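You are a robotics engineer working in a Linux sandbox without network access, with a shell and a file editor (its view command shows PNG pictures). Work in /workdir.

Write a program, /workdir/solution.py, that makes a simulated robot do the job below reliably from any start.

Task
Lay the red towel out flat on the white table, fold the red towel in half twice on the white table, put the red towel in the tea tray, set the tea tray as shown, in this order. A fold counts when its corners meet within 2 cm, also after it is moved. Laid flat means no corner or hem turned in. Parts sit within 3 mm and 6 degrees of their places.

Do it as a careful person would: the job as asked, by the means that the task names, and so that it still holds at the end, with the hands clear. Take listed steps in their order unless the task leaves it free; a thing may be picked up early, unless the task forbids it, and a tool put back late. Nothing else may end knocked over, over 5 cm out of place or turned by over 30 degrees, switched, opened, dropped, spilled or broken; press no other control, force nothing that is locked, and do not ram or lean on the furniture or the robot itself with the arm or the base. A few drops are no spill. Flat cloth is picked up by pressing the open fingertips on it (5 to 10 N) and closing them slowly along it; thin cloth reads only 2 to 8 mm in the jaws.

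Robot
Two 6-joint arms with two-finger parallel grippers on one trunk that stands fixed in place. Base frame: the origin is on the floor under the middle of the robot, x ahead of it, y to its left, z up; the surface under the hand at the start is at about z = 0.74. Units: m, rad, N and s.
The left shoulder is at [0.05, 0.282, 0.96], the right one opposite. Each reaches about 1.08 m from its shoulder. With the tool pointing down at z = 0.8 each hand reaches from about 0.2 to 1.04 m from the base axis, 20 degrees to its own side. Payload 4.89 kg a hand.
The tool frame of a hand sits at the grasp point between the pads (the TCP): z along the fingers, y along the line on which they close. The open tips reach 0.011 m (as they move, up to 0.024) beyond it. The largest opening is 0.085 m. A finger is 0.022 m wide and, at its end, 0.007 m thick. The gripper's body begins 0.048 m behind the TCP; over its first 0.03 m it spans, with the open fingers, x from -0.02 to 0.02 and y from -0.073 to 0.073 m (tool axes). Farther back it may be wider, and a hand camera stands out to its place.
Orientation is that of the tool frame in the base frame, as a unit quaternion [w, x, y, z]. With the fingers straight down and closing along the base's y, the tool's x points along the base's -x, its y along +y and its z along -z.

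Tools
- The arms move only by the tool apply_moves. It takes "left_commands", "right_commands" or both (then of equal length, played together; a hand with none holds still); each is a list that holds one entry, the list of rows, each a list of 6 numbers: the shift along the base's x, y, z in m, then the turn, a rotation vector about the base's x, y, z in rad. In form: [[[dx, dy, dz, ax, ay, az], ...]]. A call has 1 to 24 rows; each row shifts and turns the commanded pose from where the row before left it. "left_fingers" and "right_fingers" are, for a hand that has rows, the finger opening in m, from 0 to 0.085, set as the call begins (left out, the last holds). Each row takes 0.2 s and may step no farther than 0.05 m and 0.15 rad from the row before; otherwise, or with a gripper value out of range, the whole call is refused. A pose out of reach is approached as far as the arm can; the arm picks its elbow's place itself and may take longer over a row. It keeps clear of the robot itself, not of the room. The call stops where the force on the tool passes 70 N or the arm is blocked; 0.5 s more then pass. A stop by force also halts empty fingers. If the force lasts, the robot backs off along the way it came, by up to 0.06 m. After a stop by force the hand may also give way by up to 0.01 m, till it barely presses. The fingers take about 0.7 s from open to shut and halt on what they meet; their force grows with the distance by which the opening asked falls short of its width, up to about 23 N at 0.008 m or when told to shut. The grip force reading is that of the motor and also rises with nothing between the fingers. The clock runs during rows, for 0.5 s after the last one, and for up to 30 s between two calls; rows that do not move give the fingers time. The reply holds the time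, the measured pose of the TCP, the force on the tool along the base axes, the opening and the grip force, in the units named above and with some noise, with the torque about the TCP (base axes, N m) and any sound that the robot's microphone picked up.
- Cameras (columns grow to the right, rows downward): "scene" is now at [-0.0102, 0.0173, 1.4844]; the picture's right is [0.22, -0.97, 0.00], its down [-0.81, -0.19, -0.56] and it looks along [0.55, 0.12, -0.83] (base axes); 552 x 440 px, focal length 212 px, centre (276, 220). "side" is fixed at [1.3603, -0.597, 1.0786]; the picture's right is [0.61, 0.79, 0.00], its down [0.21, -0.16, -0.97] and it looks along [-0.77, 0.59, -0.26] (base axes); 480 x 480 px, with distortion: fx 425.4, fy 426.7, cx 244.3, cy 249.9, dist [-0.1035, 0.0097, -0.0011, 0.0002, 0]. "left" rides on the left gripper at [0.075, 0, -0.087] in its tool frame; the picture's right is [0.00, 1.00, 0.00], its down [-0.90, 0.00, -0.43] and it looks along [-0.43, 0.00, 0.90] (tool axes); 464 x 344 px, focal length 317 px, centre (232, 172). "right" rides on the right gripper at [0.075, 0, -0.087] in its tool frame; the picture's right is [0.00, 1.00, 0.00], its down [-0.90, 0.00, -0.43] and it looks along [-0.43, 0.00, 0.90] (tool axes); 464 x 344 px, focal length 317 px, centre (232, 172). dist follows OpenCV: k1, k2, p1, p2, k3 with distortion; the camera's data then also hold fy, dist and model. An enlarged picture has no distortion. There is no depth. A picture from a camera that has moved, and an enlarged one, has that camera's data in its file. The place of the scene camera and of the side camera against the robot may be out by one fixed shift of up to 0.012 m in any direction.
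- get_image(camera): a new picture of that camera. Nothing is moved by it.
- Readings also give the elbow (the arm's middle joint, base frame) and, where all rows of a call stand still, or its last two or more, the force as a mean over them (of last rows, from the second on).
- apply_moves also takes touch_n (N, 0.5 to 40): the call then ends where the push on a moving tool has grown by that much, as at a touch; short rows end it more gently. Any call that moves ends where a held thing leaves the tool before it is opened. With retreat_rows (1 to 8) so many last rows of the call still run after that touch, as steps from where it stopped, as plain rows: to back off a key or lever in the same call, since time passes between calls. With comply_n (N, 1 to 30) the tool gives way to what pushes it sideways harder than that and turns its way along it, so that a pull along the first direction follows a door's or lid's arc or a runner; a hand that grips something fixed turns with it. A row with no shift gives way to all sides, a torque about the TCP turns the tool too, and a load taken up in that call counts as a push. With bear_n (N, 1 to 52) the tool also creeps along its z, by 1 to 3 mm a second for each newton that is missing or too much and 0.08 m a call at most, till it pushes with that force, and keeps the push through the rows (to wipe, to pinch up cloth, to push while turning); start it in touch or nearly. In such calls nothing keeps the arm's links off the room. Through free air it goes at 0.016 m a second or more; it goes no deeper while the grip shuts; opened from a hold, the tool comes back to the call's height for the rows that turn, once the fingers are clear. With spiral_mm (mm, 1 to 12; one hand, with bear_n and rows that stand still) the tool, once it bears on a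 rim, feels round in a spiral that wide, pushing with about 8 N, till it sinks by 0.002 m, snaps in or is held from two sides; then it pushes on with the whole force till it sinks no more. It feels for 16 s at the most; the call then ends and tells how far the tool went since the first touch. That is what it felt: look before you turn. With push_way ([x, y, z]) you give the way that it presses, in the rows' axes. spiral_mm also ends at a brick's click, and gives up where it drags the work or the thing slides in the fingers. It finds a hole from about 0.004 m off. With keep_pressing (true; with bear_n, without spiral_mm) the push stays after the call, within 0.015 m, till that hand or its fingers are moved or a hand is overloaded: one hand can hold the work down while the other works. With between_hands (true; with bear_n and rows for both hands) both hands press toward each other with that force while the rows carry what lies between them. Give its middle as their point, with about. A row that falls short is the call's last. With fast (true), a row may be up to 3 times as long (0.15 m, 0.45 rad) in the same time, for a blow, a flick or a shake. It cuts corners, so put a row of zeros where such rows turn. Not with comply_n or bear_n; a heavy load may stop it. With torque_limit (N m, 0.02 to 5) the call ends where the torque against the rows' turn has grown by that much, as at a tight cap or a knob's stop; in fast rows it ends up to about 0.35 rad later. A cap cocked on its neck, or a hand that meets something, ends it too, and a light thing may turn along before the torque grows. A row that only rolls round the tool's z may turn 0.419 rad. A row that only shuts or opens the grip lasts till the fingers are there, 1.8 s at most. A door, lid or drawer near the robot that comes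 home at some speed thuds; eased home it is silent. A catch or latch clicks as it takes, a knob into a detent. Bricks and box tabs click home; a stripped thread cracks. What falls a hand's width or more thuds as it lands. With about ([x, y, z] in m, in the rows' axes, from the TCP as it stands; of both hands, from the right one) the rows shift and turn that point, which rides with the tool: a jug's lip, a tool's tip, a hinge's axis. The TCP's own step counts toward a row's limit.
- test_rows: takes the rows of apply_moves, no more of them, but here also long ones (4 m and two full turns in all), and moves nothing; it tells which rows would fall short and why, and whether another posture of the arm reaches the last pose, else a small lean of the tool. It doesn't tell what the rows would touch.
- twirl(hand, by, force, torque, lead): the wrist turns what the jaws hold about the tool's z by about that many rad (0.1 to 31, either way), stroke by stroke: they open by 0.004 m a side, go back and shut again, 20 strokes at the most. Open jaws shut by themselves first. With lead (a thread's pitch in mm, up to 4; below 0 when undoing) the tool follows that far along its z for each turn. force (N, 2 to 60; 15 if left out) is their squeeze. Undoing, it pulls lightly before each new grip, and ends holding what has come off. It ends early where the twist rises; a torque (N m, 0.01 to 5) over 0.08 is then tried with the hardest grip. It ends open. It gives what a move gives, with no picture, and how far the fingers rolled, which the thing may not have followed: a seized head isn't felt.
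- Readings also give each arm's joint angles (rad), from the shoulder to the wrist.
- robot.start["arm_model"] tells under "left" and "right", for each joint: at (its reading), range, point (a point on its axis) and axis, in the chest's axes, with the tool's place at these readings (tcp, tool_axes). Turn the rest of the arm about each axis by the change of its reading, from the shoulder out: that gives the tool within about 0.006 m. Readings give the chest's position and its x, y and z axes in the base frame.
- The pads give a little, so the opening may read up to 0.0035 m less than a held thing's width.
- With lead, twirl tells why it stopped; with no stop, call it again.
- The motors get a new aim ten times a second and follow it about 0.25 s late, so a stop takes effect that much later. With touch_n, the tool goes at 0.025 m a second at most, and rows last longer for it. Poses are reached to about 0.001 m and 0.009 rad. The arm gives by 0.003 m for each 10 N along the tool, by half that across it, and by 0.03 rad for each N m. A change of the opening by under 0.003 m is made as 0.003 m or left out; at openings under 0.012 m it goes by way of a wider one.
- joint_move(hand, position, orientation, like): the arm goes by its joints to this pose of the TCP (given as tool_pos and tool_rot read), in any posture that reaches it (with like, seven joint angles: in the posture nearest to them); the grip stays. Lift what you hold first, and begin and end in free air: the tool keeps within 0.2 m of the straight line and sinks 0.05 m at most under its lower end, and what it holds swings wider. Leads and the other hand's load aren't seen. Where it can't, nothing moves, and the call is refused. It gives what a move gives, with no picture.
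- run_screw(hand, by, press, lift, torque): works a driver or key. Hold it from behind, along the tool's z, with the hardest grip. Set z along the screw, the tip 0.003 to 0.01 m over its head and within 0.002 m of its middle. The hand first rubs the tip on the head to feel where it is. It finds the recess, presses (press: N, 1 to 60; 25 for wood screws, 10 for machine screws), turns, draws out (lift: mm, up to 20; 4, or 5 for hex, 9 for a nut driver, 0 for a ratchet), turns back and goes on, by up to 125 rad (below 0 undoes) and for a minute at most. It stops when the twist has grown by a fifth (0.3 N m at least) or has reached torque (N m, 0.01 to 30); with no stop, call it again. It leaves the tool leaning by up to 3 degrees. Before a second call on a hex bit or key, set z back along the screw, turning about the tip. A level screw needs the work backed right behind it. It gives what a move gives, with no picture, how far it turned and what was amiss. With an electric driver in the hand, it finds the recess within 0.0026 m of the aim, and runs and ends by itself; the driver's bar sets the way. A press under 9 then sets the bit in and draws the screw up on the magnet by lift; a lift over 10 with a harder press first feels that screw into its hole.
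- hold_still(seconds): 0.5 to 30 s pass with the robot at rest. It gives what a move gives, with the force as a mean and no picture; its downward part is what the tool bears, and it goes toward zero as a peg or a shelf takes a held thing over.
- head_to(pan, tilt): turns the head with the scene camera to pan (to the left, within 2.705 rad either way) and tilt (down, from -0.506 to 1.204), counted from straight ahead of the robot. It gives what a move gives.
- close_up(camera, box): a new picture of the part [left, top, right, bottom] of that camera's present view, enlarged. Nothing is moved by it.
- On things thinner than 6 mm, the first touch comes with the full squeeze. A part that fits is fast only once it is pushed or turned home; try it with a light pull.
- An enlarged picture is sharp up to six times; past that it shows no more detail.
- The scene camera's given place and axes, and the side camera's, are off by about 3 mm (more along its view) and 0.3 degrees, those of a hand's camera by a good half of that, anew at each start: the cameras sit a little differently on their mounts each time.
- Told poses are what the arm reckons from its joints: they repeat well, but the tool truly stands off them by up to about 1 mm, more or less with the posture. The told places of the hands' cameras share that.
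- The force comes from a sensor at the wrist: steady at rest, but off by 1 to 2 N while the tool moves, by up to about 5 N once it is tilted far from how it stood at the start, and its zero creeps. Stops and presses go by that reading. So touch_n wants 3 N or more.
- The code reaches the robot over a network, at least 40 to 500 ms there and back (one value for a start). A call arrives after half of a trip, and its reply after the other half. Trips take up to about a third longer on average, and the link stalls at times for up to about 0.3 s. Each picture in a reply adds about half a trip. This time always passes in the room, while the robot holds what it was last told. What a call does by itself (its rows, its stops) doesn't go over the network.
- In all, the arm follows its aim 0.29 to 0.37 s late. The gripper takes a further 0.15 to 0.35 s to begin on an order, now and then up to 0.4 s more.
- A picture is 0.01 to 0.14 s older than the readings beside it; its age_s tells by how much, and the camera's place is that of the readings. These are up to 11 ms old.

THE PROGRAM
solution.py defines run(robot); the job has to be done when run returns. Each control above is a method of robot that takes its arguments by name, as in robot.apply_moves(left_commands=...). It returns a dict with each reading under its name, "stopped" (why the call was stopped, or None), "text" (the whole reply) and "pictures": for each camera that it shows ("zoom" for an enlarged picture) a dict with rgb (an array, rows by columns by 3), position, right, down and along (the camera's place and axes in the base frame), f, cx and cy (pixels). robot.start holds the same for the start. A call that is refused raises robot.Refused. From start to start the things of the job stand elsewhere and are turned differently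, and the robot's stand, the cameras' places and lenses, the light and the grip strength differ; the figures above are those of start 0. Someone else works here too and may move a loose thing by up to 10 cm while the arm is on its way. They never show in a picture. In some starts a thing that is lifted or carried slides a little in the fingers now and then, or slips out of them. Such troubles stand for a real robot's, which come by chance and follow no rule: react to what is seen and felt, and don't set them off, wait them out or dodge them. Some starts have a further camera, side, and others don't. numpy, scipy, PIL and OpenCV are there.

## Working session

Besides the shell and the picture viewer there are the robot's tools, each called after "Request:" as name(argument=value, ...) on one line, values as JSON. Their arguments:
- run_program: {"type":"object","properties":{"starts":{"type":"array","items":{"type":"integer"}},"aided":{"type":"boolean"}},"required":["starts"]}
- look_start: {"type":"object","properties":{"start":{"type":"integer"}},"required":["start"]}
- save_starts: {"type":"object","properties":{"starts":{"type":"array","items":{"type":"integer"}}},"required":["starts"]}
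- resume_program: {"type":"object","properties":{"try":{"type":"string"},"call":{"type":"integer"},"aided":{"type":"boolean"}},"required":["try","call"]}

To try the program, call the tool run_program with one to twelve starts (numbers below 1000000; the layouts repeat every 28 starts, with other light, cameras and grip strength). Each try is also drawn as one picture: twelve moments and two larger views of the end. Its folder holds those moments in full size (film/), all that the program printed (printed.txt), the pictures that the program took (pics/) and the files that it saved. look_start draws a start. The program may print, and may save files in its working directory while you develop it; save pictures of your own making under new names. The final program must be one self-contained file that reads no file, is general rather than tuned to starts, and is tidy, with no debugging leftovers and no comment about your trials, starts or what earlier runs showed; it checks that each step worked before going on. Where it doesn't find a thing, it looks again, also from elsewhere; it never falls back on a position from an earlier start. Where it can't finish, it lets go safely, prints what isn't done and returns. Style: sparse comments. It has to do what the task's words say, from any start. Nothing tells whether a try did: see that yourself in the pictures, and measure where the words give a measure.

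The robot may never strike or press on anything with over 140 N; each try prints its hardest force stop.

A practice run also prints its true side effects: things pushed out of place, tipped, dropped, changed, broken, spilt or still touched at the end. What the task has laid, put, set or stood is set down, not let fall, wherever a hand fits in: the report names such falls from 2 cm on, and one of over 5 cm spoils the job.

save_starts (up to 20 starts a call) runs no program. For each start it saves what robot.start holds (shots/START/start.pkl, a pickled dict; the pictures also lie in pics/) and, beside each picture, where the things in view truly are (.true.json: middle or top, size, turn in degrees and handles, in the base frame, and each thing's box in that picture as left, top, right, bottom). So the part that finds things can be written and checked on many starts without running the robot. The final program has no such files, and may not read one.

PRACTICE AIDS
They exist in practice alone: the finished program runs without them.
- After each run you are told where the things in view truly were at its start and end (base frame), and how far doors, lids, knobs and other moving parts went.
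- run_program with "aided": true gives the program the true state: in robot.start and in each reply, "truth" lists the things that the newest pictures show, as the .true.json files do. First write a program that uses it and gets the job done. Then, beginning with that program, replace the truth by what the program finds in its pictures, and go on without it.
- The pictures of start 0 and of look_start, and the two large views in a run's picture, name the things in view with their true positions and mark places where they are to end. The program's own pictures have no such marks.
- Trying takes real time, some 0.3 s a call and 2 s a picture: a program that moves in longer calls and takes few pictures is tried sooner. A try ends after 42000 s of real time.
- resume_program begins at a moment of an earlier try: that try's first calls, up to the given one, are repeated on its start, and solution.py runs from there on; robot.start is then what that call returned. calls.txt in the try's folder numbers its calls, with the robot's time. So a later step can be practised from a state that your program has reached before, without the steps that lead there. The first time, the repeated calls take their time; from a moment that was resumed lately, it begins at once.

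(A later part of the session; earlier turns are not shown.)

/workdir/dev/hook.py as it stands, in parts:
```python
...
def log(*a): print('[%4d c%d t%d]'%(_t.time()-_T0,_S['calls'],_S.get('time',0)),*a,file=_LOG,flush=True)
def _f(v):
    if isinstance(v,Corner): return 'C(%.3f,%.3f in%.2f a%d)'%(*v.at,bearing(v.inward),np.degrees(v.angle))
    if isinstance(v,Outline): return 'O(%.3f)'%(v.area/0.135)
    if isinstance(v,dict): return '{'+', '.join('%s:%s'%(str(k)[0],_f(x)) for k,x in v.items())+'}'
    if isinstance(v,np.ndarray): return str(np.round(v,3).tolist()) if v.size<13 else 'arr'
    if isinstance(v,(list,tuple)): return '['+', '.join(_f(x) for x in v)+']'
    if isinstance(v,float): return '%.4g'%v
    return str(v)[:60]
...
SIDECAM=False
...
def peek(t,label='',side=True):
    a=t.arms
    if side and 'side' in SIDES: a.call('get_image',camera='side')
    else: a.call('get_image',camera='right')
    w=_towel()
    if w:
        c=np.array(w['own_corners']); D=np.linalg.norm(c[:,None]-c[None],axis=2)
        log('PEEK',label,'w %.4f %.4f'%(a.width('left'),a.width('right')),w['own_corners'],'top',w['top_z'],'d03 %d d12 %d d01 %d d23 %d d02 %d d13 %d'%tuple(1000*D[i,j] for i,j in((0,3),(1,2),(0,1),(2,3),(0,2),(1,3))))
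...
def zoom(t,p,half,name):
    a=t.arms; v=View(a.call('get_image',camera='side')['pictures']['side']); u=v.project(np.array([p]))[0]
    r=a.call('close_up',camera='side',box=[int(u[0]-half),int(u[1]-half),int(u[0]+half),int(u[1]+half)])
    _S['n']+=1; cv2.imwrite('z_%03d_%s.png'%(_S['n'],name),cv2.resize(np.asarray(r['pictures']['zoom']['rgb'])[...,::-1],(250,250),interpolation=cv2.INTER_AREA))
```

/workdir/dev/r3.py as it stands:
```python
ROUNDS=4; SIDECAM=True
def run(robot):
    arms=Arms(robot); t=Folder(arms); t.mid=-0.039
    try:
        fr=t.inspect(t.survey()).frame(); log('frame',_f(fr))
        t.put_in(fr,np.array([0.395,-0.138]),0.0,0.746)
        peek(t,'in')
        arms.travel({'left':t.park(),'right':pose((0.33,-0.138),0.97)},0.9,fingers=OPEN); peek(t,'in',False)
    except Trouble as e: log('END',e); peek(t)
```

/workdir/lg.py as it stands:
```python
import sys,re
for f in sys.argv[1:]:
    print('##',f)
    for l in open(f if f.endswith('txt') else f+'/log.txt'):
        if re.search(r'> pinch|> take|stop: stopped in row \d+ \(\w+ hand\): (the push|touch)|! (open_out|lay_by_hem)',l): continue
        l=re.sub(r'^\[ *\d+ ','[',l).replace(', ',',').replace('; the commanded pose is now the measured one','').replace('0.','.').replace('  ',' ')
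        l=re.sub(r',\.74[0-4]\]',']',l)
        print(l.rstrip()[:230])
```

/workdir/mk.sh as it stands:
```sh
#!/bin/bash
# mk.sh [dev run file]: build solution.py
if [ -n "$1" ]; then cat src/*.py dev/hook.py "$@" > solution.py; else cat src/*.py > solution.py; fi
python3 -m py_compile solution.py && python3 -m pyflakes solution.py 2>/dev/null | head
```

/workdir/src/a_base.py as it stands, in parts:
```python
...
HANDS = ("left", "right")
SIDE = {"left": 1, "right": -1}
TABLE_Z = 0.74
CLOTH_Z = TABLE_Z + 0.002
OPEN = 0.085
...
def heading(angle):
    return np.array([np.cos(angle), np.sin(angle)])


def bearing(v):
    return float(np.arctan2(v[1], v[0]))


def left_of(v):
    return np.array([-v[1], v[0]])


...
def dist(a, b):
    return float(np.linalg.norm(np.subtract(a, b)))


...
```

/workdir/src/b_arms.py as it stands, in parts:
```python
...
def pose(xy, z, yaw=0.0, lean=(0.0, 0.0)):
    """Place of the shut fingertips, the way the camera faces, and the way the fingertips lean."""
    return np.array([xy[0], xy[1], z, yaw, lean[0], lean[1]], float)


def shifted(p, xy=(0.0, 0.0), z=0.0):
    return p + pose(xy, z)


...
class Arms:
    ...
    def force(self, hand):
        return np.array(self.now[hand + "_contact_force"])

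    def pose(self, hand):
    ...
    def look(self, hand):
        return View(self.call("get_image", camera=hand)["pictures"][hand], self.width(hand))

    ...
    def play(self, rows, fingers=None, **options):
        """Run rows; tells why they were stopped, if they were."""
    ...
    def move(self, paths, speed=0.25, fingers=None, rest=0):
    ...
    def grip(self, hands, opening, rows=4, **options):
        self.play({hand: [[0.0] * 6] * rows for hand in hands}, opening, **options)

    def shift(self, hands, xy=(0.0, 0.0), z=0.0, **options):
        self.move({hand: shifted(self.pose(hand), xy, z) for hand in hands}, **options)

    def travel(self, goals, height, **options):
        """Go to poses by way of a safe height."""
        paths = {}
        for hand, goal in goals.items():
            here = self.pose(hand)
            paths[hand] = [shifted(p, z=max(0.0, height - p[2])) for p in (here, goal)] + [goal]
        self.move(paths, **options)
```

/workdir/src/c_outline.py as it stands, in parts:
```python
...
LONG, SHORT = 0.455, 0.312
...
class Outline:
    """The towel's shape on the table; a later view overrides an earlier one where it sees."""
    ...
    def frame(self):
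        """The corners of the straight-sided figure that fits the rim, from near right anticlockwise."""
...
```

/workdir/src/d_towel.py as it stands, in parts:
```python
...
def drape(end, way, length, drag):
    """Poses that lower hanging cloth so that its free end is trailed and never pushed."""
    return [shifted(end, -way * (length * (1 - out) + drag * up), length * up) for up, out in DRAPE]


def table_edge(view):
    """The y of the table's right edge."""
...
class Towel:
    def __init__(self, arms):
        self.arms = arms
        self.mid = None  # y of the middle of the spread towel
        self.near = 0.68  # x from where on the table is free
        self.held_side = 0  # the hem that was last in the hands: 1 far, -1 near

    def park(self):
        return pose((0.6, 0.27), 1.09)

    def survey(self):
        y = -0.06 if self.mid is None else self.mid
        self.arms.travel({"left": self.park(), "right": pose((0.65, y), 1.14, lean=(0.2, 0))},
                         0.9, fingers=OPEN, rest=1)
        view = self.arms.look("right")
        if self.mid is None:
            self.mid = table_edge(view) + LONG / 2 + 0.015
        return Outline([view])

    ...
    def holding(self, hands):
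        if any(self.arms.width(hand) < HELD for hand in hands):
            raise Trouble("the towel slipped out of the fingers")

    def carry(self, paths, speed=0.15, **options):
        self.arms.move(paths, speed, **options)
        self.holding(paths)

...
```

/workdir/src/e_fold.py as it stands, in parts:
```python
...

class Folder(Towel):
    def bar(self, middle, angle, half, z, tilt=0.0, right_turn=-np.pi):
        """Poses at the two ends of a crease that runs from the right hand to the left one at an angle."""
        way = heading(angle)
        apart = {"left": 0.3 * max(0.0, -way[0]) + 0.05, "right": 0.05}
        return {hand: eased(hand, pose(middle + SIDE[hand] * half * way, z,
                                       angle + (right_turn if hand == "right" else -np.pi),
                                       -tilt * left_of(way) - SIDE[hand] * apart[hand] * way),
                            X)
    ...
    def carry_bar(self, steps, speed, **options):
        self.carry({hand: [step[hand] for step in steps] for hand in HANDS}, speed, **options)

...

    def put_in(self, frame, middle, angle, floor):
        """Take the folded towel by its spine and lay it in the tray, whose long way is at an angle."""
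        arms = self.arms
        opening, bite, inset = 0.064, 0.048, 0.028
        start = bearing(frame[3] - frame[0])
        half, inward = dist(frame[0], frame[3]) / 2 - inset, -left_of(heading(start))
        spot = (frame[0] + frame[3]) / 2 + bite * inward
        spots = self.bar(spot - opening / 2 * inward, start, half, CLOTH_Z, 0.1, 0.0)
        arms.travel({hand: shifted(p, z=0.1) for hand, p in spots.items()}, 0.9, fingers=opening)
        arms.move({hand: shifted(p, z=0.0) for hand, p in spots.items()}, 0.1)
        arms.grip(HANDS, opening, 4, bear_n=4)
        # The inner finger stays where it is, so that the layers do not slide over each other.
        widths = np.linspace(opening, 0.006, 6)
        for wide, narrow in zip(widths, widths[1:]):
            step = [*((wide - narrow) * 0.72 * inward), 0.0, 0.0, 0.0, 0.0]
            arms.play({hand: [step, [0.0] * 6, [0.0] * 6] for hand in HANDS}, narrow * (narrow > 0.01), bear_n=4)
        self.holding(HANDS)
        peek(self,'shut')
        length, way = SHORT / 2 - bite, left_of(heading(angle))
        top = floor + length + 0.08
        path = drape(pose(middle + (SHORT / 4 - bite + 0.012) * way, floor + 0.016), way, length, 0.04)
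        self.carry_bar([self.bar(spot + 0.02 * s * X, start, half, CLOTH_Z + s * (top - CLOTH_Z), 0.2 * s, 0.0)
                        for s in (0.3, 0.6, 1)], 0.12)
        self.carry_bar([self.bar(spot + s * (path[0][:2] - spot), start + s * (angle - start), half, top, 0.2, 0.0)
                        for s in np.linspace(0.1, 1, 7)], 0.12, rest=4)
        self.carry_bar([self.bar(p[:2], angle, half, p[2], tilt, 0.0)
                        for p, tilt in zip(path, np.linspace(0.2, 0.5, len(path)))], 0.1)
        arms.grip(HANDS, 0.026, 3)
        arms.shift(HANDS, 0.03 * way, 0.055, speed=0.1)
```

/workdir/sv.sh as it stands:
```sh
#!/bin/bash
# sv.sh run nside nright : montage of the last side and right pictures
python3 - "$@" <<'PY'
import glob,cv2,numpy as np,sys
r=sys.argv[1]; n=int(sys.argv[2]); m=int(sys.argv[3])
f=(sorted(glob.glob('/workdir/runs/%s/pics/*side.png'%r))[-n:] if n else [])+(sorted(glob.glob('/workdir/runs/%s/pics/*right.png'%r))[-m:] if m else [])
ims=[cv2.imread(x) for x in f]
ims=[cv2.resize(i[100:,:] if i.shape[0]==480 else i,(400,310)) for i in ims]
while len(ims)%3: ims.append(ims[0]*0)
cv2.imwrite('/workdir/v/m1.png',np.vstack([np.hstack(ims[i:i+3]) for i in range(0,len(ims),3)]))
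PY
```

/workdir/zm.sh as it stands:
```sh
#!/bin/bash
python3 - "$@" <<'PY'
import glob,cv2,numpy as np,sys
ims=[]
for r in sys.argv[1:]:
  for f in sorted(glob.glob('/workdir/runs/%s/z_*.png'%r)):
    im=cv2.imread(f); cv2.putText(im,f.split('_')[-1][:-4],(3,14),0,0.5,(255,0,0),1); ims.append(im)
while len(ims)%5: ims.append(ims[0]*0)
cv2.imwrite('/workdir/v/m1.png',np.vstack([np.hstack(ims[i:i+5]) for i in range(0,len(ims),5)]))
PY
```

View /workdir/v/m1.png

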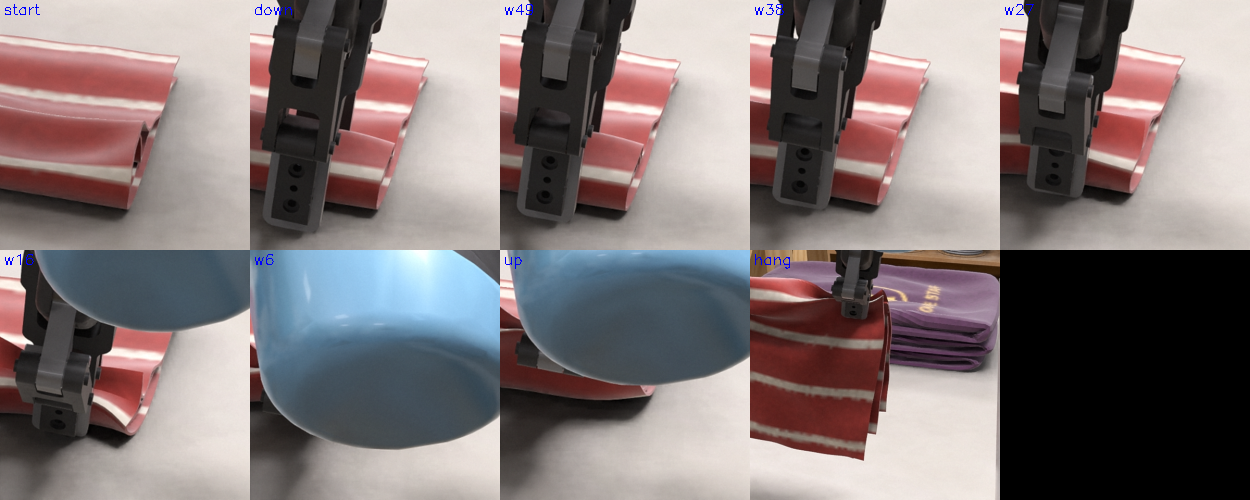

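```bash
cd /workdir && python3 - <<'EOF'
s=open('src/e_fold.py').read()
a=s.index("    def put_in(")
s=s[:a]+'''    def creep(self, widths, inward, newtons):
        """Move the pressing jaws through some widths while the fingers on one side stay where they are."""
        for old, new in zip(widths, widths[1:]):
            step = [*(STILL * (old - new) / 2 * inward), 0.0, 0.0, 0.0, 0.0]
            self.arms.play({hand: [step, [0.0] * 6, [0.0] * 6] for hand in HANDS}, new * (new > 0.011),
                           bear_n=newtons)

    def put_in(self, frame, middle, angle, floor):
        """Take the folded towel by a ridge beside its spine and lay it in the tray, whose long way is at an angle."""
        arms = self.arms
        opening, bite, inset = 0.064, 0.082, 0.028
        widths = np.linspace(opening, 0.01, 5)
        start = bearing(frame[3] - frame[0])
        half, inward = dist(frame[0], frame[3]) / 2 - inset, -left_of(heading(start))
        spot = (frame[0] + frame[3]) / 2 + (bite - opening / 2) * inward
        spots = self.bar(spot, start, half, CLOTH_Z, 0.0, 0.0)
        arms.travel({hand: shifted(p, z=0.1) for hand, p in spots.items()}, 0.9, fingers=opening)
        arms.move(spots, 0.1)
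        arms.grip(HANDS, opening, 4, bear_n=5)
        self.creep(widths, inward, 5)
        self.holding(HANDS)
        peek(self,'shut')
        spot = (arms.pose("left") + arms.pose("right"))[:2] / 2
        length, way = SHORT / 2 - bite, left_of(heading(angle))
        top = floor + length + 0.08
        path = drape(pose(middle + (SHORT / 4 - bite + (1-STILL)*0.027) * way, floor + 0.008), way, length, 0.04)
        self.carry_bar([self.bar(spot + 0.02 * s * X, start, half, CLOTH_Z + s * (top - CLOTH_Z), 0.0, 0.0)
                        for s in (0.3, 0.6, 1)], 0.12)
        self.carry_bar([self.bar(spot + s * (path[0][:2] - spot), start + s * (angle - start), half, top, 0.0, 0.0)
                        for s in np.linspace(0.1, 1, 7)], 0.12, rest=4)
        self.carry_bar([self.bar(p[:2], angle, half, p[2], 0.0, 0.0) for p in path], 0.1)
        arms.grip(HANDS, 0.0, 3, bear_n=4)
        self.creep(widths[::-1], -way, 4)
        arms.shift(HANDS, z=0.07, speed=0.1)
'''
open('src/e_fold.py','w').write(s)
EOF
echo "STILL=1.0" >> dev/r3.py; ./mk.sh dev/r3.py;  python3 dev/mock.py | cut -c1-200 | tail -1
```

```text
(no output)
```

Request:
resume_program(try="036_start8", call=103, aided=true)

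```text
start 8: the program ran to its end; ended at 287 s after 30 calls; force stops 0; side effects: none; picture: runs/042_start8/film.png
truly, at the start (base frame, m): red towel middle [0.93, -0.049, 0.768], its own corners [[0.955, -0.044, 0.741], [1.036, -0.049, 0.741], [0.87, -0.022, 0.755], [0.772, -0.105, 0.743]], 17% lying open; white table top [0.87, 0.085, 0.74], turned 0.0 degrees; tea tray top [0.395, -0.138, 0.744], turned 0.0 degrees; glass holder middle [0.256, 0.097, 0.755], turned 16.0 degrees; gold-rimmed tea glass middle [0.291, 0.177, 0.78], turned 1.0 degrees; glass holder middle [0.357, 0.107, 0.755], turned -4.0 degrees; gold-rimmed tea glass middle [0.367, 0.192, 0.78], turned -4.0 degrees; glass holder middle [0.442, 0.113, 0.755], turned 164.0 degrees; gold-rimmed tea glass middle [0.507, 0.193, 0.78], turned 142.0 degrees; sugar shaker middle [0.605, 0.191, 0.772], turned 1.0 degrees; tea tray leaflet middle [0.44, 0.344, 0.873], turned 0.0 degrees; tea tray middle [0.395, -0.095, 0.752], turned 0.0 degrees; fixings tray middle [0.66, 0.57, 0.82], turned 90.0 degrees; upholstery button middle [0.52, 0.59, 0.806], turned 90.0 degrees; upholstery button middle [0.52, 0.635, 0.806], turned 90.0 degrees
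truly, at the end (base frame, m): red towel middle [0.388, -0.144, 0.753], its own corners [[0.279, -0.206, 0.745], [0.28, -0.209, 0.753], [0.281, -0.207, 0.751], [0.284, -0.207, 0.749]], 21% lying open; white table top [0.87, 0.085, 0.74], turned 0.0 degrees; tea tray top [0.395, -0.138, 0.744], turned 0.0 degrees; glass holder middle [0.256, 0.097, 0.755], turned 16.0 degrees; gold-rimmed tea glass middle [0.291, 0.177, 0.78], turned 1.0 degrees; glass holder middle [0.357, 0.107, 0.755], turned -4.0 degrees; gold-rimmed tea glass middle [0.367, 0.192, 0.78], turned -4.0 degrees; glass holder middle [0.442, 0.113, 0.755], turned 164.0 degrees; gold-rimmed tea glass middle [0.507, 0.193, 0.78], turned 142.0 degrees; sugar shaker middle [0.605, 0.191, 0.772], turned 1.0 degrees; tea tray middle [0.395, -0.095, 0.752], turned 0.0 degrees; tea tray leaflet middle [0.44, 0.344, 0.873], turned 0.0 degrees; button press lever middle [0.375, 0.582, 1.125], turned to -0.0 degrees (shut 0.0, open 80.0); button press ram middle [0.36, 0.55, 0.896], slid to 0.0 (shut 0.0, open 0.042); fixings tray middle [0.66, 0.57, 0.82], turned 90.0 degrees
truly, parts that move: button press lever turns from 0 (shut) to 80 (open) degrees: -0 at the start, -0 to -0 on the way, -0 at the end; button press ram slides from 0 (shut) to 42 (open) mm: 0 at the start, 0 to 0 on the way, 0 at the end
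```

```bash
cd /workdir && python3 lg.py runs/042_start8 | grep -E "PEEK|frame|pinch|stop|END" | cut -c1-200; ./sv.sh 042_start8 5 1
```

```text
[c5 t244] frame [[.693,-.151],[.842,-.154],[.846,.07],[.698,.079]]
[c13 t257] PEEK shut w .0080 .0084 [[.833,-.157],[.838,-.156,.748],[.838,-.155,.747],[.837,-.152,.745]] top .777 d03 7 d12 1 d01 8 d23 3 d02 8 d13 5
[c15 t259] PEEK bar w .0063 .0080 [[.777,-.152,.825],[.815,-.152,.833],[.801,-.151,.826],[.792,-.145,.824]] top .927 d03 16 d12 15 d01 38 d23 11 d02 24 d13 25
[c18 t267] PEEK bar w .0059 .0073 [[.279,-.26,.827],[.28,-.287,.837],[.281,-.272,.829],[.286,-.266,.827]] top .931 d03 9 d12 17 d01 28 d23 8 d02 12 d13 24
[c20 t271] PEEK bar w .0063 .0073 [[.276,-.203,.745],[.277,-.206,.753],[.278,-.205,.751],[.281,-.205,.749]] top .789 d03 6 d12 2 d01 8 d23 3 d02 6 d13 5
[c27 t280] PEEK in w .0644 .0640 [[.279,-.206,.745],[.28,-.209,.753],[.281,-.207,.751],[.284,-.207,.749]] top .784 d03 6 d12 3 d01 8 d23 3 d02 6 d13 5
[c30 t287] PEEK in w .0851 .0851 [[.279,-.206,.745],[.28,-.209,.753],[.281,-.207,.751],[.284,-.207,.749]] top .784 d03 6 d12 3 d01 8 d23 3 d02 6 d13 5
```

View /workdir/v/m1.png

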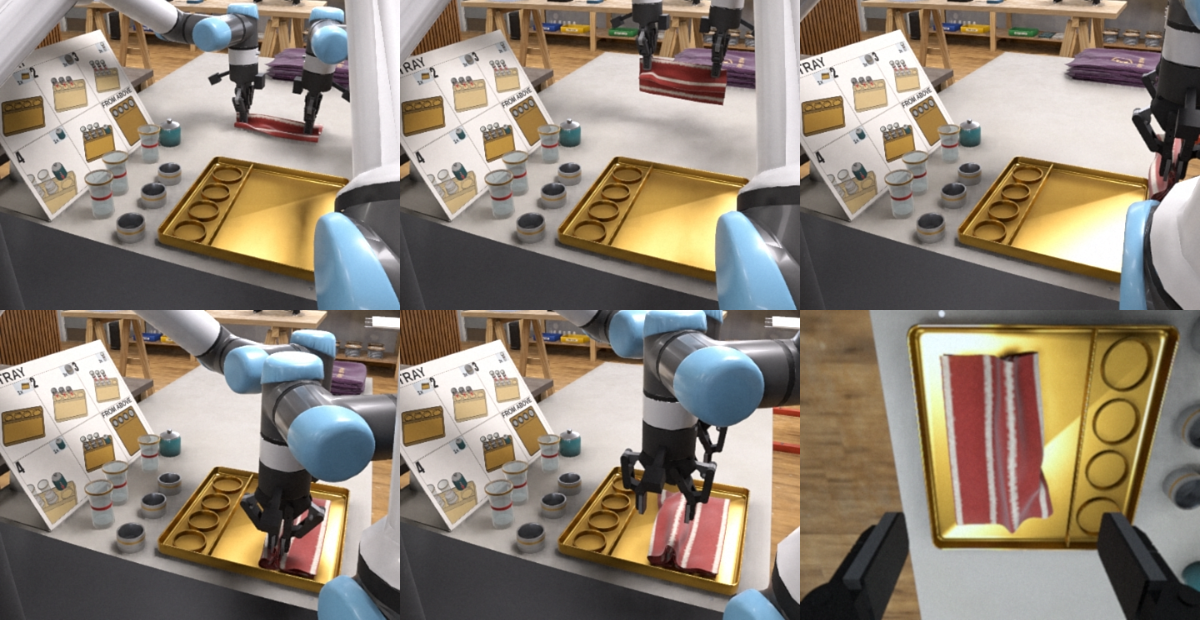

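```bash
cd /workdir && python3 - <<'EOF'
s=open('src/e_fold.py').read()
s=s.replace("path = drape(pose(middle + (SHORT / 4 - bite + (1-STILL)*0.027) * way, floor + 0.008), way, length, 0.04)",
"""end = pose(middle + (SHORT / 4 - bite + 0.008) * way, floor + 0.008)
        path = drape(shifted(end, 0.018 * way, 0.024), way, length - 0.02, 0.03) + [end]""")
s=s.replace("opening, bite, inset = 0.064, 0.082, 0.028","opening, bite, inset = 0.06, 0.08, 0.028")
s=s.replace("""        arms.grip(HANDS, 0.0, 3, bear_n=4)
        self.creep(widths[::-1], -way, 4)
""","""        arms.grip(HANDS, 0.0, 3, bear_n=6)
        zoom(self,[0.3,-0.12,0.765],34,'down')
        self.creep(np.linspace(0.01,0.04,3), -way, 6)
        zoom(self,[0.3,-0.12,0.765],34,'half')
        self.creep(np.linspace(0.04,0.07,3), -way, 6)
        zoom(self,[0.3,-0.12,0.765],34,'open')
""")
s=s.replace("        peek(self,'shut')\n","        peek(self,'shut'); zoom(self,[0.76,-0.14,0.765],24,'shut')\n")
s=s.replace("for s in np.linspace(0.1, 1, 7)], 0.12, rest=4)\n        self.carry_bar([self.bar(p[:2], angle, half, p[2], 0.0","for s in np.linspace(0.1, 1, 7)], 0.12, rest=4)\n        zoom(self,[0.3,-0.22,0.87],44,'hang')\n        self.carry_bar([self.bar(p[:2], angle, half, p[2], 0.0")
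open('src/e_fold.py','w').write(s)
EOF
sed -i "s/        peek(t,'in')$/        peek(t,'in'); zoom(t,[0.3,-0.12,0.765],34,'off')/; s/SIDECAM=True/SIDECAM=False/" dev/r3.py; ./mk.sh dev/r3.py
```

```text
(no output)
```

Request:
resume_program(try="036_start8", call=103, aided=true)

```text
start 8: the program ran to its end; ended at 291 s after 39 calls; force stops 0; side effects: none; picture: runs/043_start8/film.png
truly, at the start (base frame, m): red towel middle [0.93, -0.049, 0.768], its own corners [[0.955, -0.044, 0.741], [1.036, -0.049, 0.741], [0.87, -0.022, 0.755], [0.772, -0.105, 0.743]], 17% lying open; white table top [0.87, 0.085, 0.74], turned 0.0 degrees; tea tray top [0.395, -0.138, 0.744], turned 0.0 degrees; glass holder middle [0.256, 0.097, 0.755], turned 16.0 degrees; gold-rimmed tea glass middle [0.291, 0.177, 0.78], turned 1.0 degrees; glass holder middle [0.357, 0.107, 0.755], turned -4.0 degrees; gold-rimmed tea glass middle [0.367, 0.192, 0.78], turned -4.0 degrees; glass holder middle [0.442, 0.113, 0.755], turned 164.0 degrees; gold-rimmed tea glass middle [0.507, 0.193, 0.78], turned 142.0 degrees; sugar shaker middle [0.605, 0.191, 0.772], turned 1.0 degrees; tea tray leaflet middle [0.44, 0.344, 0.873], turned 0.0 degrees; tea tray middle [0.395, -0.095, 0.752], turned 0.0 degrees; fixings tray middle [0.66, 0.57, 0.82], turned 90.0 degrees; upholstery button middle [0.52, 0.59, 0.806], turned 90.0 degrees; upholstery button middle [0.52, 0.635, 0.806], turned 90.0 degrees
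truly, at the end (base frame, m): red towel middle [0.377, -0.156, 0.756], its own corners [[0.263, -0.236, 0.748], [0.276, -0.189, 0.763], [0.28, -0.204, 0.751], [0.284, -0.203, 0.747]], 22% lying open; white table top [0.87, 0.085, 0.74], turned 0.0 degrees; tea tray top [0.395, -0.138, 0.744], turned 0.0 degrees; glass holder middle [0.256, 0.097, 0.755], turned 16.0 degrees; gold-rimmed tea glass middle [0.291, 0.177, 0.78], turned 1.0 degrees; glass holder middle [0.357, 0.107, 0.755], turned -4.0 degrees; gold-rimmed tea glass middle [0.367, 0.192, 0.78], turned -4.0 degrees; glass holder middle [0.442, 0.113, 0.755], turned 164.0 degrees; gold-rimmed tea glass middle [0.507, 0.193, 0.78], turned 142.0 degrees; sugar shaker middle [0.605, 0.191, 0.772], turned 1.0 degrees; tea tray middle [0.395, -0.095, 0.752], turned 0.0 degrees; tea tray leaflet middle [0.44, 0.344, 0.873], turned 0.0 degrees; button press lever middle [0.375, 0.582, 1.125], turned to -0.0 degrees (shut 0.0, open 80.0); button press ram middle [0.36, 0.55, 0.896], slid to 0.0 (shut 0.0, open 0.042); fixings tray middle [0.66, 0.57, 0.82], turned 90.0 degrees
truly, parts that move: button press lever turns from 0 (shut) to 80 (open) degrees: -0 at the start, -0 to -0 on the way, -0 at the end; button press ram slides from 0 (shut) to 42 (open) mm: 0 at the start, 0 to 0 on the way, 0 at the end
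```

```bash
cd /workdir && python3 lg.py runs/043_start8 | grep -E "PEEK|frame|pinch|stop|END" | cut -c1-200; python3 -c "
import cv2,glob
f=sorted(glob.glob('runs/043_start8/pics/*right.png'))[-1]; cv2.imwrite('runs/043_start8/z_999_top.png',cv2.resize(cv2.imread(f)[:300,90:390],(250,250)))"; ./zm.sh 043_start8
```

```text
[c5 t244] frame [[.693,-.151],[.842,-.154],[.846,.07],[.698,.079]]
[c13 t259] PEEK shut w .0049 .0105 [[.842,-.155],[.829,-.155,.756],[.843,-.154,.749],[.845,-.149,.748]] top .768 d03 9 d12 15 d01 19 d23 5 d02 8 d13 18
[c34 t283] PEEK in w .0700 .0703 [[.263,-.236,.748],[.276,-.189,.763],[.28,-.204,.751],[.284,-.203,.747]] top .78 d03 39 d12 19 d01 51 d23 5 d02 36 d13 22
[c39 t290] PEEK in w .0851 .0851 [[.263,-.236,.748],[.276,-.189,.763],[.28,-.204,.751],[.284,-.203,.747]] top .78 d03 39 d12 19 d01 51 d23 5 d02 36 d13 22
```

View /workdir/v/m1.png

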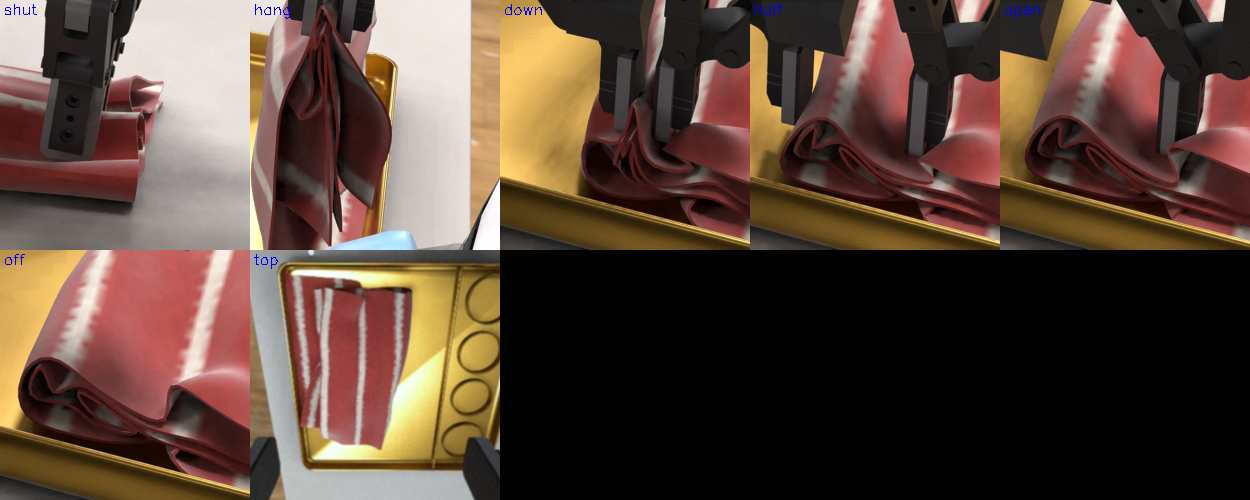

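```bash
cd /workdir && python3 - <<'EOF'
s=open('src/e_fold.py').read()
a=s.index("    def creep(")
s=s[:a]+'''    def push_out(self, frame):
        """Push the folded towel by its closed end till its open end juts over the table's edge."""
        arms = self.arms
        start = (frame[2] + frame[3]) / 2 + 0.03 * Y
        travel = 0.02 + (frame[0][1] + frame[1][1]) / 2 - (self.edge - JUT)
        behind = pose(start, TABLE_Z - 0.009, -np.pi / 2)
        arms.travel({"left": shifted(behind, z=0.05), "right": pose((0.72, -0.4), 1.0)}, 0.88, fingers=OPEN)
        arms.move({"left": [behind, shifted(behind, -travel * Y)]}, 0.06)
        arms.move({"left": [shifted(behind, (0.015 - travel) * Y), shifted(behind, (0.03 - travel) * Y, 0.2),
                            self.park()]})

    def put_in(self, frame, middle, angle, floor):
        """Take the jutting end by its faces and lay the towel in the tray, whose long way is at an angle."""
        arms = self.arms
        x = (frame[0][0] + frame[1][0]) / 2
        jaws = pose((x, self.edge - 0.004), TABLE_Z + 0.003, 0.0, (0, 1.4))
        arms.move({"right": [pose((x, self.edge - 0.1), 0.9, 0.0, (0, 0.8)), shifted(jaws, -0.08 * Y)]}, fingers=0.07)
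        arms.move({"right": jaws}, 0.08)
        zoom(self,[x,self.edge,0.745],30,'at')
        arms.grip(["right"], 0.0, 5)
        zoom(self,[x,self.edge,0.745],30,'shut'); peek(self,'shut')
        self.holding(["right"])
        length, way = LONG / 2 - JUT, heading(angle)
        top = floor + length + 0.05
        self.carry({"right": [pose((x, self.edge + out), TABLE_Z + up, 0.0, (0, lean)) for out, up, lean in
                              ((0.0, 0.03, 1.3), (0.03, 0.1, 1.0), (0.09, 0.17, 0.5), (0.14, top - TABLE_Z, 0.0))]}, 0.12)
        zoom(self,[x,self.edge+0.14,0.88],60,'hang'); peek(self,'hang')
        path = drape(pose(middle + (LONG / 4 - JUT) * way, floor + 0.014, angle + np.pi / 2), way, length, 0.04)
        self.carry({"right": shifted(path[0], z=top - path[0][2])}, 0.15, rest=4)
        zoom(self,[0.26,-0.138,0.88],80,'hang2'); peek(self,'hang2')
        self.carry({"right": [p + pose((0, 0), 0, lean=-tilt * way)
                              for p, tilt in zip(path, np.linspace(0.0, 0.7, len(path)))]}, 0.1)
        zoom(self,[0.44,-0.138,0.76],45,'laid'); peek(self,'laid')
        arms.grip(["right"], 0.022, 3)
        arms.shift(["right"], 0.05 * way, 0.055, speed=0.08)
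'''
s=s.replace("class Folder(Towel):","JUT = 0.035  # how far the folded towel is pushed over the table's edge\n\n\nclass Folder(Towel):")
open('src/e_fold.py','w').write(s)
s=open('src/d_towel.py').read()
s=s.replace("            self.mid = table_edge(view) + LONG / 2 + 0.015","            self.edge = table_edge(view)\n            self.mid = self.edge + LONG / 2 + 0.015").replace("        self.mid = None  #","        self.edge = None  # y of the table's right edge\n        self.mid = None  #")
open('src/d_towel.py','w').write(s)
EOF
cat > dev/r3.py <<'EOF'
ROUNDS=4; SIDECAM=False
def run(robot):
    arms=Arms(robot); t=Folder(arms); t.mid=-0.039; t.edge=-0.281
    try:
        fr=np.array([[.694,-.151],[.842,-.154],[.846,.07],[.698,.08]])
        t.push_out(fr); peek(t,'pushed')
        arms.move({'right':pose((0.70,-0.22),0.97)},rest=1)
        fr=Outline([arms.look('right')]).frame(); log('frame',_f(fr))
        t.put_in(fr,np.array([0.395,-0.138]),0.0,0.746)
        peek(t,'in'); zoom(t,[0.40,-0.138,0.76],55,'off')
        arms.travel({'left':t.park(),'right':pose((0.33,-0.138),0.97)},0.9,fingers=OPEN); peek(t,'in',False)
        cv2.imwrite('z_999_top.png',cv2.resize(arms.look('right').rgb[:300,90:390,::-1],(250,250)))
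    except Trouble as e: log('END',e); peek(t)
EOF
./mk.sh dev/r3.py; python3 dev/mock.py "
import builtins
G=run.__globals__; G['zoom']=lambda *a:None
run(Mock())" | tail -3
```

```text
[   0 c6 t14] frame [[0.679, -0.265], [0.982, -0.265], [0.982, 0.111], [0.679, 0.021]]
[ WARN:0@0.921] global loadsave.cpp:1063 imwrite_ Unsupported depth image for selected encoder is fallbacked to CV_8U.
```

Request:
resume_program(try="036_start8", call=103, aided=true)

```text
start 8: the program ran to its end; ended at 260 s after 15 calls; force stops 0; side effects: none; picture: runs/044_start8/film.png
truly, at the start (base frame, m): red towel middle [0.93, -0.049, 0.768], its own corners [[0.955, -0.044, 0.741], [1.036, -0.049, 0.741], [0.87, -0.022, 0.755], [0.772, -0.105, 0.743]], 17% lying open; white table top [0.87, 0.085, 0.74], turned 0.0 degrees; tea tray top [0.395, -0.138, 0.744], turned 0.0 degrees; glass holder middle [0.256, 0.097, 0.755], turned 16.0 degrees; gold-rimmed tea glass middle [0.291, 0.177, 0.78], turned 1.0 degrees; glass holder middle [0.357, 0.107, 0.755], turned -4.0 degrees; gold-rimmed tea glass middle [0.367, 0.192, 0.78], turned -4.0 degrees; glass holder middle [0.442, 0.113, 0.755], turned 164.0 degrees; gold-rimmed tea glass middle [0.507, 0.193, 0.78], turned 142.0 degrees; sugar shaker middle [0.605, 0.191, 0.772], turned 1.0 degrees; tea tray leaflet middle [0.44, 0.344, 0.873], turned 0.0 degrees; tea tray middle [0.395, -0.095, 0.752], turned 0.0 degrees; fixings tray middle [0.66, 0.57, 0.82], turned 90.0 degrees; upholstery button middle [0.52, 0.59, 0.806], turned 90.0 degrees; upholstery button middle [0.52, 0.635, 0.806], turned 90.0 degrees
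truly, at the end (base frame, m): red towel middle [0.775, -0.152, 0.746], its own corners [[0.859, -0.249, 0.741], [0.865, -0.247, 0.749], [0.865, -0.245, 0.747], [0.863, -0.242, 0.745]], 24% lying open; white table top [0.87, 0.085, 0.74], turned 0.0 degrees; tea tray top [0.395, -0.138, 0.744], turned 0.0 degrees; glass holder middle [0.256, 0.097, 0.755], turned 16.0 degrees; gold-rimmed tea glass middle [0.291, 0.177, 0.78], turned 1.0 degrees; glass holder middle [0.357, 0.107, 0.755], turned -4.0 degrees; gold-rimmed tea glass middle [0.367, 0.192, 0.78], turned -4.0 degrees; glass holder middle [0.442, 0.113, 0.755], turned 164.0 degrees; gold-rimmed tea glass middle [0.507, 0.193, 0.78], turned 142.0 degrees; sugar shaker middle [0.605, 0.191, 0.772], turned 1.0 degrees; tea tray leaflet middle [0.44, 0.344, 0.873], turned 0.0 degrees; button press lever middle [0.375, 0.582, 1.125], turned to -0.0 degrees (shut 0.0, open 80.0); button press ram middle [0.36, 0.55, 0.896], slid to 0.0 (shut 0.0, open 0.042); fixings tray middle [0.66, 0.57, 0.82], turned 90.0 degrees
truly, parts that move: button press lever turns from 0 (shut) to 80 (open) degrees: -0 at the start, -0 to -0 on the way, -0 at the end; button press ram slides from 0 (shut) to 42 (open) mm: 0 at the start, 0 to 0 on the way, 0 at the end
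```

```bash
cd /workdir && python3 lg.py runs/044_start8 | grep -E "PEEK|frame|pinch|stop|END" | cut -c1-200; ./zm.sh 044_start8
```

```text
[c4 t249] PEEK pushed w .0851 .0847 [[.859,-.249],[.865,-.247,.749],[.865,-.245,.747],[.863,-.242,.745]] top .775 d03 9 d12 2 d01 10 d23 4 d02 9 d13 6
[c6 t251] frame [[.722,-.269],[.876,-.245],[.824,-.023],[.688,-.047]]
[c14 t259] PEEK shut w .0851 .0000 [[.859,-.249],[.865,-.247,.749],[.865,-.245,.747],[.863,-.242,.745]] top .775 d03 9 d12 2 d01 10 d23 4 d02 9 d13 6
[c14 t259] END the towel slipped out of the fingers
[c15 t259] PEEK w .0851 .0000 [[.859,-.249],[.865,-.247,.749],[.865,-.245,.747],[.863,-.242,.745]] top .775 d03 9 d12 2 d01 10 d23 4 d02 9 d13 6
```

View /workdir/v/m1.png

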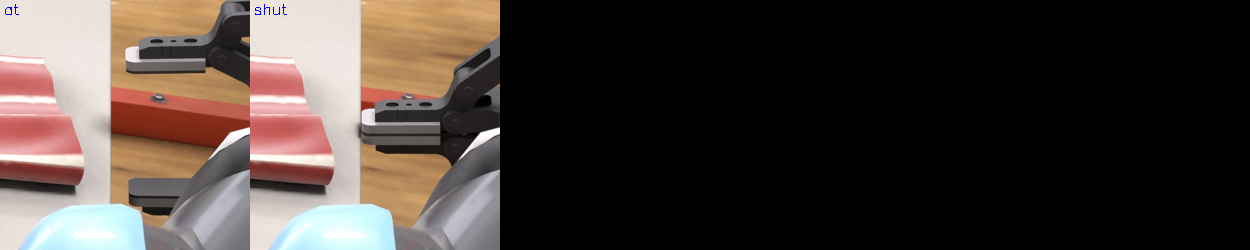

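```bash
cd /workdir && python3 - <<'EOF'
s=open('src/e_fold.py').read()
a=s.index("    def push_out("); b=s.index("    def put_in(")
s=s[:a]+'''    def slide(self, hand, at, z, by, newtons):
        arms = self.arms
        spot = pose(at, z - 0.012, -SIDE[hand] * np.pi / 2)
        arms.travel({hand: shifted(spot, z=0.03)}, 0.86, fingers=OPEN)
        arms.move({hand: shifted(spot, z=0.003)}, 0.06)
        arms.grip([hand], OPEN, 4, bear_n=newtons)
        count = int(np.ceil(np.linalg.norm(by) / 0.008))
        arms.play({hand: [[*(by / count), 0, 0, 0, 0]] * count}, bear_n=newtons)
        log('slide', _f(arms.pose(hand)), _f(arms.force(hand)))
        zoom(self,[*(at+by),0.745],36,'slid')
        arms.shift([hand], z=0.08)

'''+s[b:]
open('src/e_fold.py','w').write(s)
EOF
cat > dev/r3.py <<'EOF'
ROUNDS=4; SIDECAM=False
def run(robot):
    arms=Arms(robot); t=Folder(arms); t.mid=-0.039; t.edge=-0.281
    def see():
        arms.travel({'left':t.park(),'right':pose((0.70,-0.2),0.97)},0.9,rest=1)
        fr=Outline([arms.look('right')]).frame(); log('frame',_f(fr)); peek(t,'seen'); return fr
    try:
        fr=see()
        t.slide('right',(fr[0]+fr[1])/2+0.07*Y,0.746,-0.055*Y,3); fr=see()
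        t.slide('left',(fr[2]+fr[3])/2+0.025*Y,0.74,-0.065*Y,2); fr=see()
        t.slide('right',(fr[0]+fr[1])/2+0.07*Y,0.746,(t.edge-JUT-(fr[0][1]+fr[1][1])/2)*Y,3); fr=see()
        t.put_in(fr,np.array([0.395,-0.138]),0.0,0.746)
        peek(t,'in'); zoom(t,[0.40,-0.138,0.76],55,'off')
        arms.travel({'left':t.park(),'right':pose((0.33,-0.138),0.97)},0.9,fingers=OPEN); peek(t,'in',False)
        cv2.imwrite('z_999_top.png',cv2.resize(arms.look('right').rgb[:300,90:390,::-1],(250,250)))
    except Trouble as e: log('END',e); peek(t)
EOF
./mk.sh dev/r3.py
```

```text
(no output)
```

Request:
resume_program(try="036_start8", call=103, aided=true)

```text
start 8: the program ran to its end; ended at 317 s after 61 calls; force stops 0; side effects: none; picture: runs/045_start8/film.png
truly, at the start (base frame, m): red towel middle [0.93, -0.049, 0.768], its own corners [[0.955, -0.044, 0.741], [1.036, -0.049, 0.741], [0.87, -0.022, 0.755], [0.772, -0.105, 0.743]], 17% lying open; white table top [0.87, 0.085, 0.74], turned 0.0 degrees; tea tray top [0.395, -0.138, 0.744], turned 0.0 degrees; glass holder middle [0.256, 0.097, 0.755], turned 16.0 degrees; gold-rimmed tea glass middle [0.291, 0.177, 0.78], turned 1.0 degrees; glass holder middle [0.357, 0.107, 0.755], turned -4.0 degrees; gold-rimmed tea glass middle [0.367, 0.192, 0.78], turned -4.0 degrees; glass holder middle [0.442, 0.113, 0.755], turned 164.0 degrees; gold-rimmed tea glass middle [0.507, 0.193, 0.78], turned 142.0 degrees; sugar shaker middle [0.605, 0.191, 0.772], turned 1.0 degrees; tea tray leaflet middle [0.44, 0.344, 0.873], turned 0.0 degrees; tea tray middle [0.395, -0.095, 0.752], turned 0.0 degrees; fixings tray middle [0.66, 0.57, 0.82], turned 90.0 degrees; upholstery button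 middle [0.52, 0.59, 0.806], turned 90.0 degrees; upholstery button middle [0.52, 0.635, 0.806], turned 90.0 degrees
truly, at the end (base frame, m): red towel middle [0.402, -0.138, 0.75], its own corners [[0.518, -0.077, 0.745], [0.513, -0.069, 0.75], [0.515, -0.071, 0.749], [0.514, -0.072, 0.748]], 24% lying open; white table top [0.87, 0.085, 0.74], turned 0.0 degrees; tea tray top [0.395, -0.138, 0.744], turned 0.0 degrees; glass holder middle [0.256, 0.097, 0.755], turned 16.0 degrees; gold-rimmed tea glass middle [0.291, 0.177, 0.78], turned 1.0 degrees; glass holder middle [0.357, 0.107, 0.755], turned -4.0 degrees; gold-rimmed tea glass middle [0.367, 0.192, 0.78], turned -4.0 degrees; glass holder middle [0.442, 0.113, 0.755], turned 164.0 degrees; gold-rimmed tea glass middle [0.507, 0.193, 0.78], turned 142.0 degrees; sugar shaker middle [0.605, 0.191, 0.772], turned 1.0 degrees; tea tray middle [0.395, -0.095, 0.752], turned 0.0 degrees; tea tray leaflet middle [0.44, 0.344, 0.873], turned 0.0 degrees; button press lever middle [0.375, 0.582, 1.125], turned to -0.0 degrees (shut 0.0, open 80.0); button press ram middle [0.36, 0.55, 0.896], slid to 0.0 (shut 0.0, open 0.042); fixings tray middle [0.66, 0.57, 0.82], turned 90.0 degrees
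truly, parts that move: button press lever turns from 0 (shut) to 80 (open) degrees: -0 at the start, -0 to -0 on the way, -0 at the end; button press ram slides from 0 (shut) to 42 (open) mm: 0 at the start, 0 to 0 on the way, 0 at the end
[ WARN:0@293.473] global loadsave.cpp:1063 imwrite_ Unsupported depth image for selected encoder is fallbacked to CV_8U.
```

```bash
cd /workdir && python3 lg.py runs/045_start8 | grep -E "PEEK|frame|pinch|stop|END|slide" | cut -c1-200; ./zm.sh 045_start8
```

```text
[c2 t239] frame [[.691,-.151],[.852,-.154],[.826,.074],[.703,.052]]
[c3 t239] PEEK seen w .0851 .0847 [[.836,-.157],[.842,-.157,.749],[.842,-.155,.747],[.84,-.152,.745]] top .767 d03 7 d12 2 d01 10 d23 4 d02 8 d13 6
[c7 t249] slide [.772,-.136,.731,1.568,.008,.006] [.1,2.4,2.6]
[c12 t254] frame [[.691,-.203],[.855,-.21],[.827,.013],[.703,.028]]
[c13 t254] PEEK seen w .0851 .0847 [[.835,-.211],[.841,-.211,.749],[.841,-.209,.747],[.839,-.206,.745]] top .766 d03 7 d12 2 d01 10 d23 4 d02 8 d13 6
[c17 t264] slide [.765,-.018,.727,-1.571,.0,.0] [-.3,1.5,2.1]
[c22 t269] frame [[.698,-.234],[.862,-.234],[.831,-.012],[.702,-.004]]
[c23 t269] PEEK seen w .0851 .0847 [[.841,-.236],[.847,-.235,.749],[.847,-.233,.747],[.845,-.23,.745]] top .768 d03 8 d12 2 d01 10 d23 4 d02 9 d13 6
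[c27 t280] slide [.78,-.247,.732,1.568,.007,.001] [-.1,2.0,2.5]
[c32 t285] frame [[.698,-.321],[.852,-.302],[.852,-.092],[.701,-.089]]
[c33 t285] PEEK seen w .0851 .0847 [[.841,-.302,.713],[.847,-.313,.73],[.847,-.312,.728],[.844,-.307,.725]] top .769 d03 13 d12 2 d01 21 d23 6 d02 19 d13 8
[c41 t294] PEEK shut w .0851 .0038 [[.834,-.294,.717],[.848,-.318,.747],[.847,-.317,.745],[.844,-.314]] top .769 d03 33 d12 2 d01 40 d23 5 d02 38 d13 7
[c45 t297] PEEK hang w .0851 .0038 [[.824,-.174,.994],[.847,-.139,1.022],[.846,-.147,1.022],[.844,-.151,1.017]] top 1.023 d03 38 d12 8 d01 50 d23 6 d02 44 d13 13
[c49 t303] PEEK hang2 w .0851 .0038 [[.272,-.088,.991],[.238,-.066,1.02],[.246,-.067,1.019],[.25,-.068,1.016]] top 1.023 d03 38 d12 8 d01 49 d23 5 d02 43 d13 12
[c53 t308] PEEK laid w .0851 .0038 [[.506,-.085,.745],[.504,-.07,.779],[.508,-.07,.774],[.51,-.075,.764]] top .796 d03 21 d12 6 d01 37 d23 11 d02 32 d13 16
[c56 t312] PEEK in w .0851 .0220 [[.518,-.077,.745],[.513,-.069,.75],[.515,-.071,.749],[.514,-.072,.748]] top .779 d03 7 d12 2 d01 10 d23 1 d02 7 d13 3
[c60 t316] PEEK in w .0851 .0851 [[.518,-.077,.745],[.513,-.069,.75],[.515,-.071,.749],[.514,-.072,.748]] top .779 d03 7 d12 2 d01 10 d23 1 d02 7 d13 3
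```

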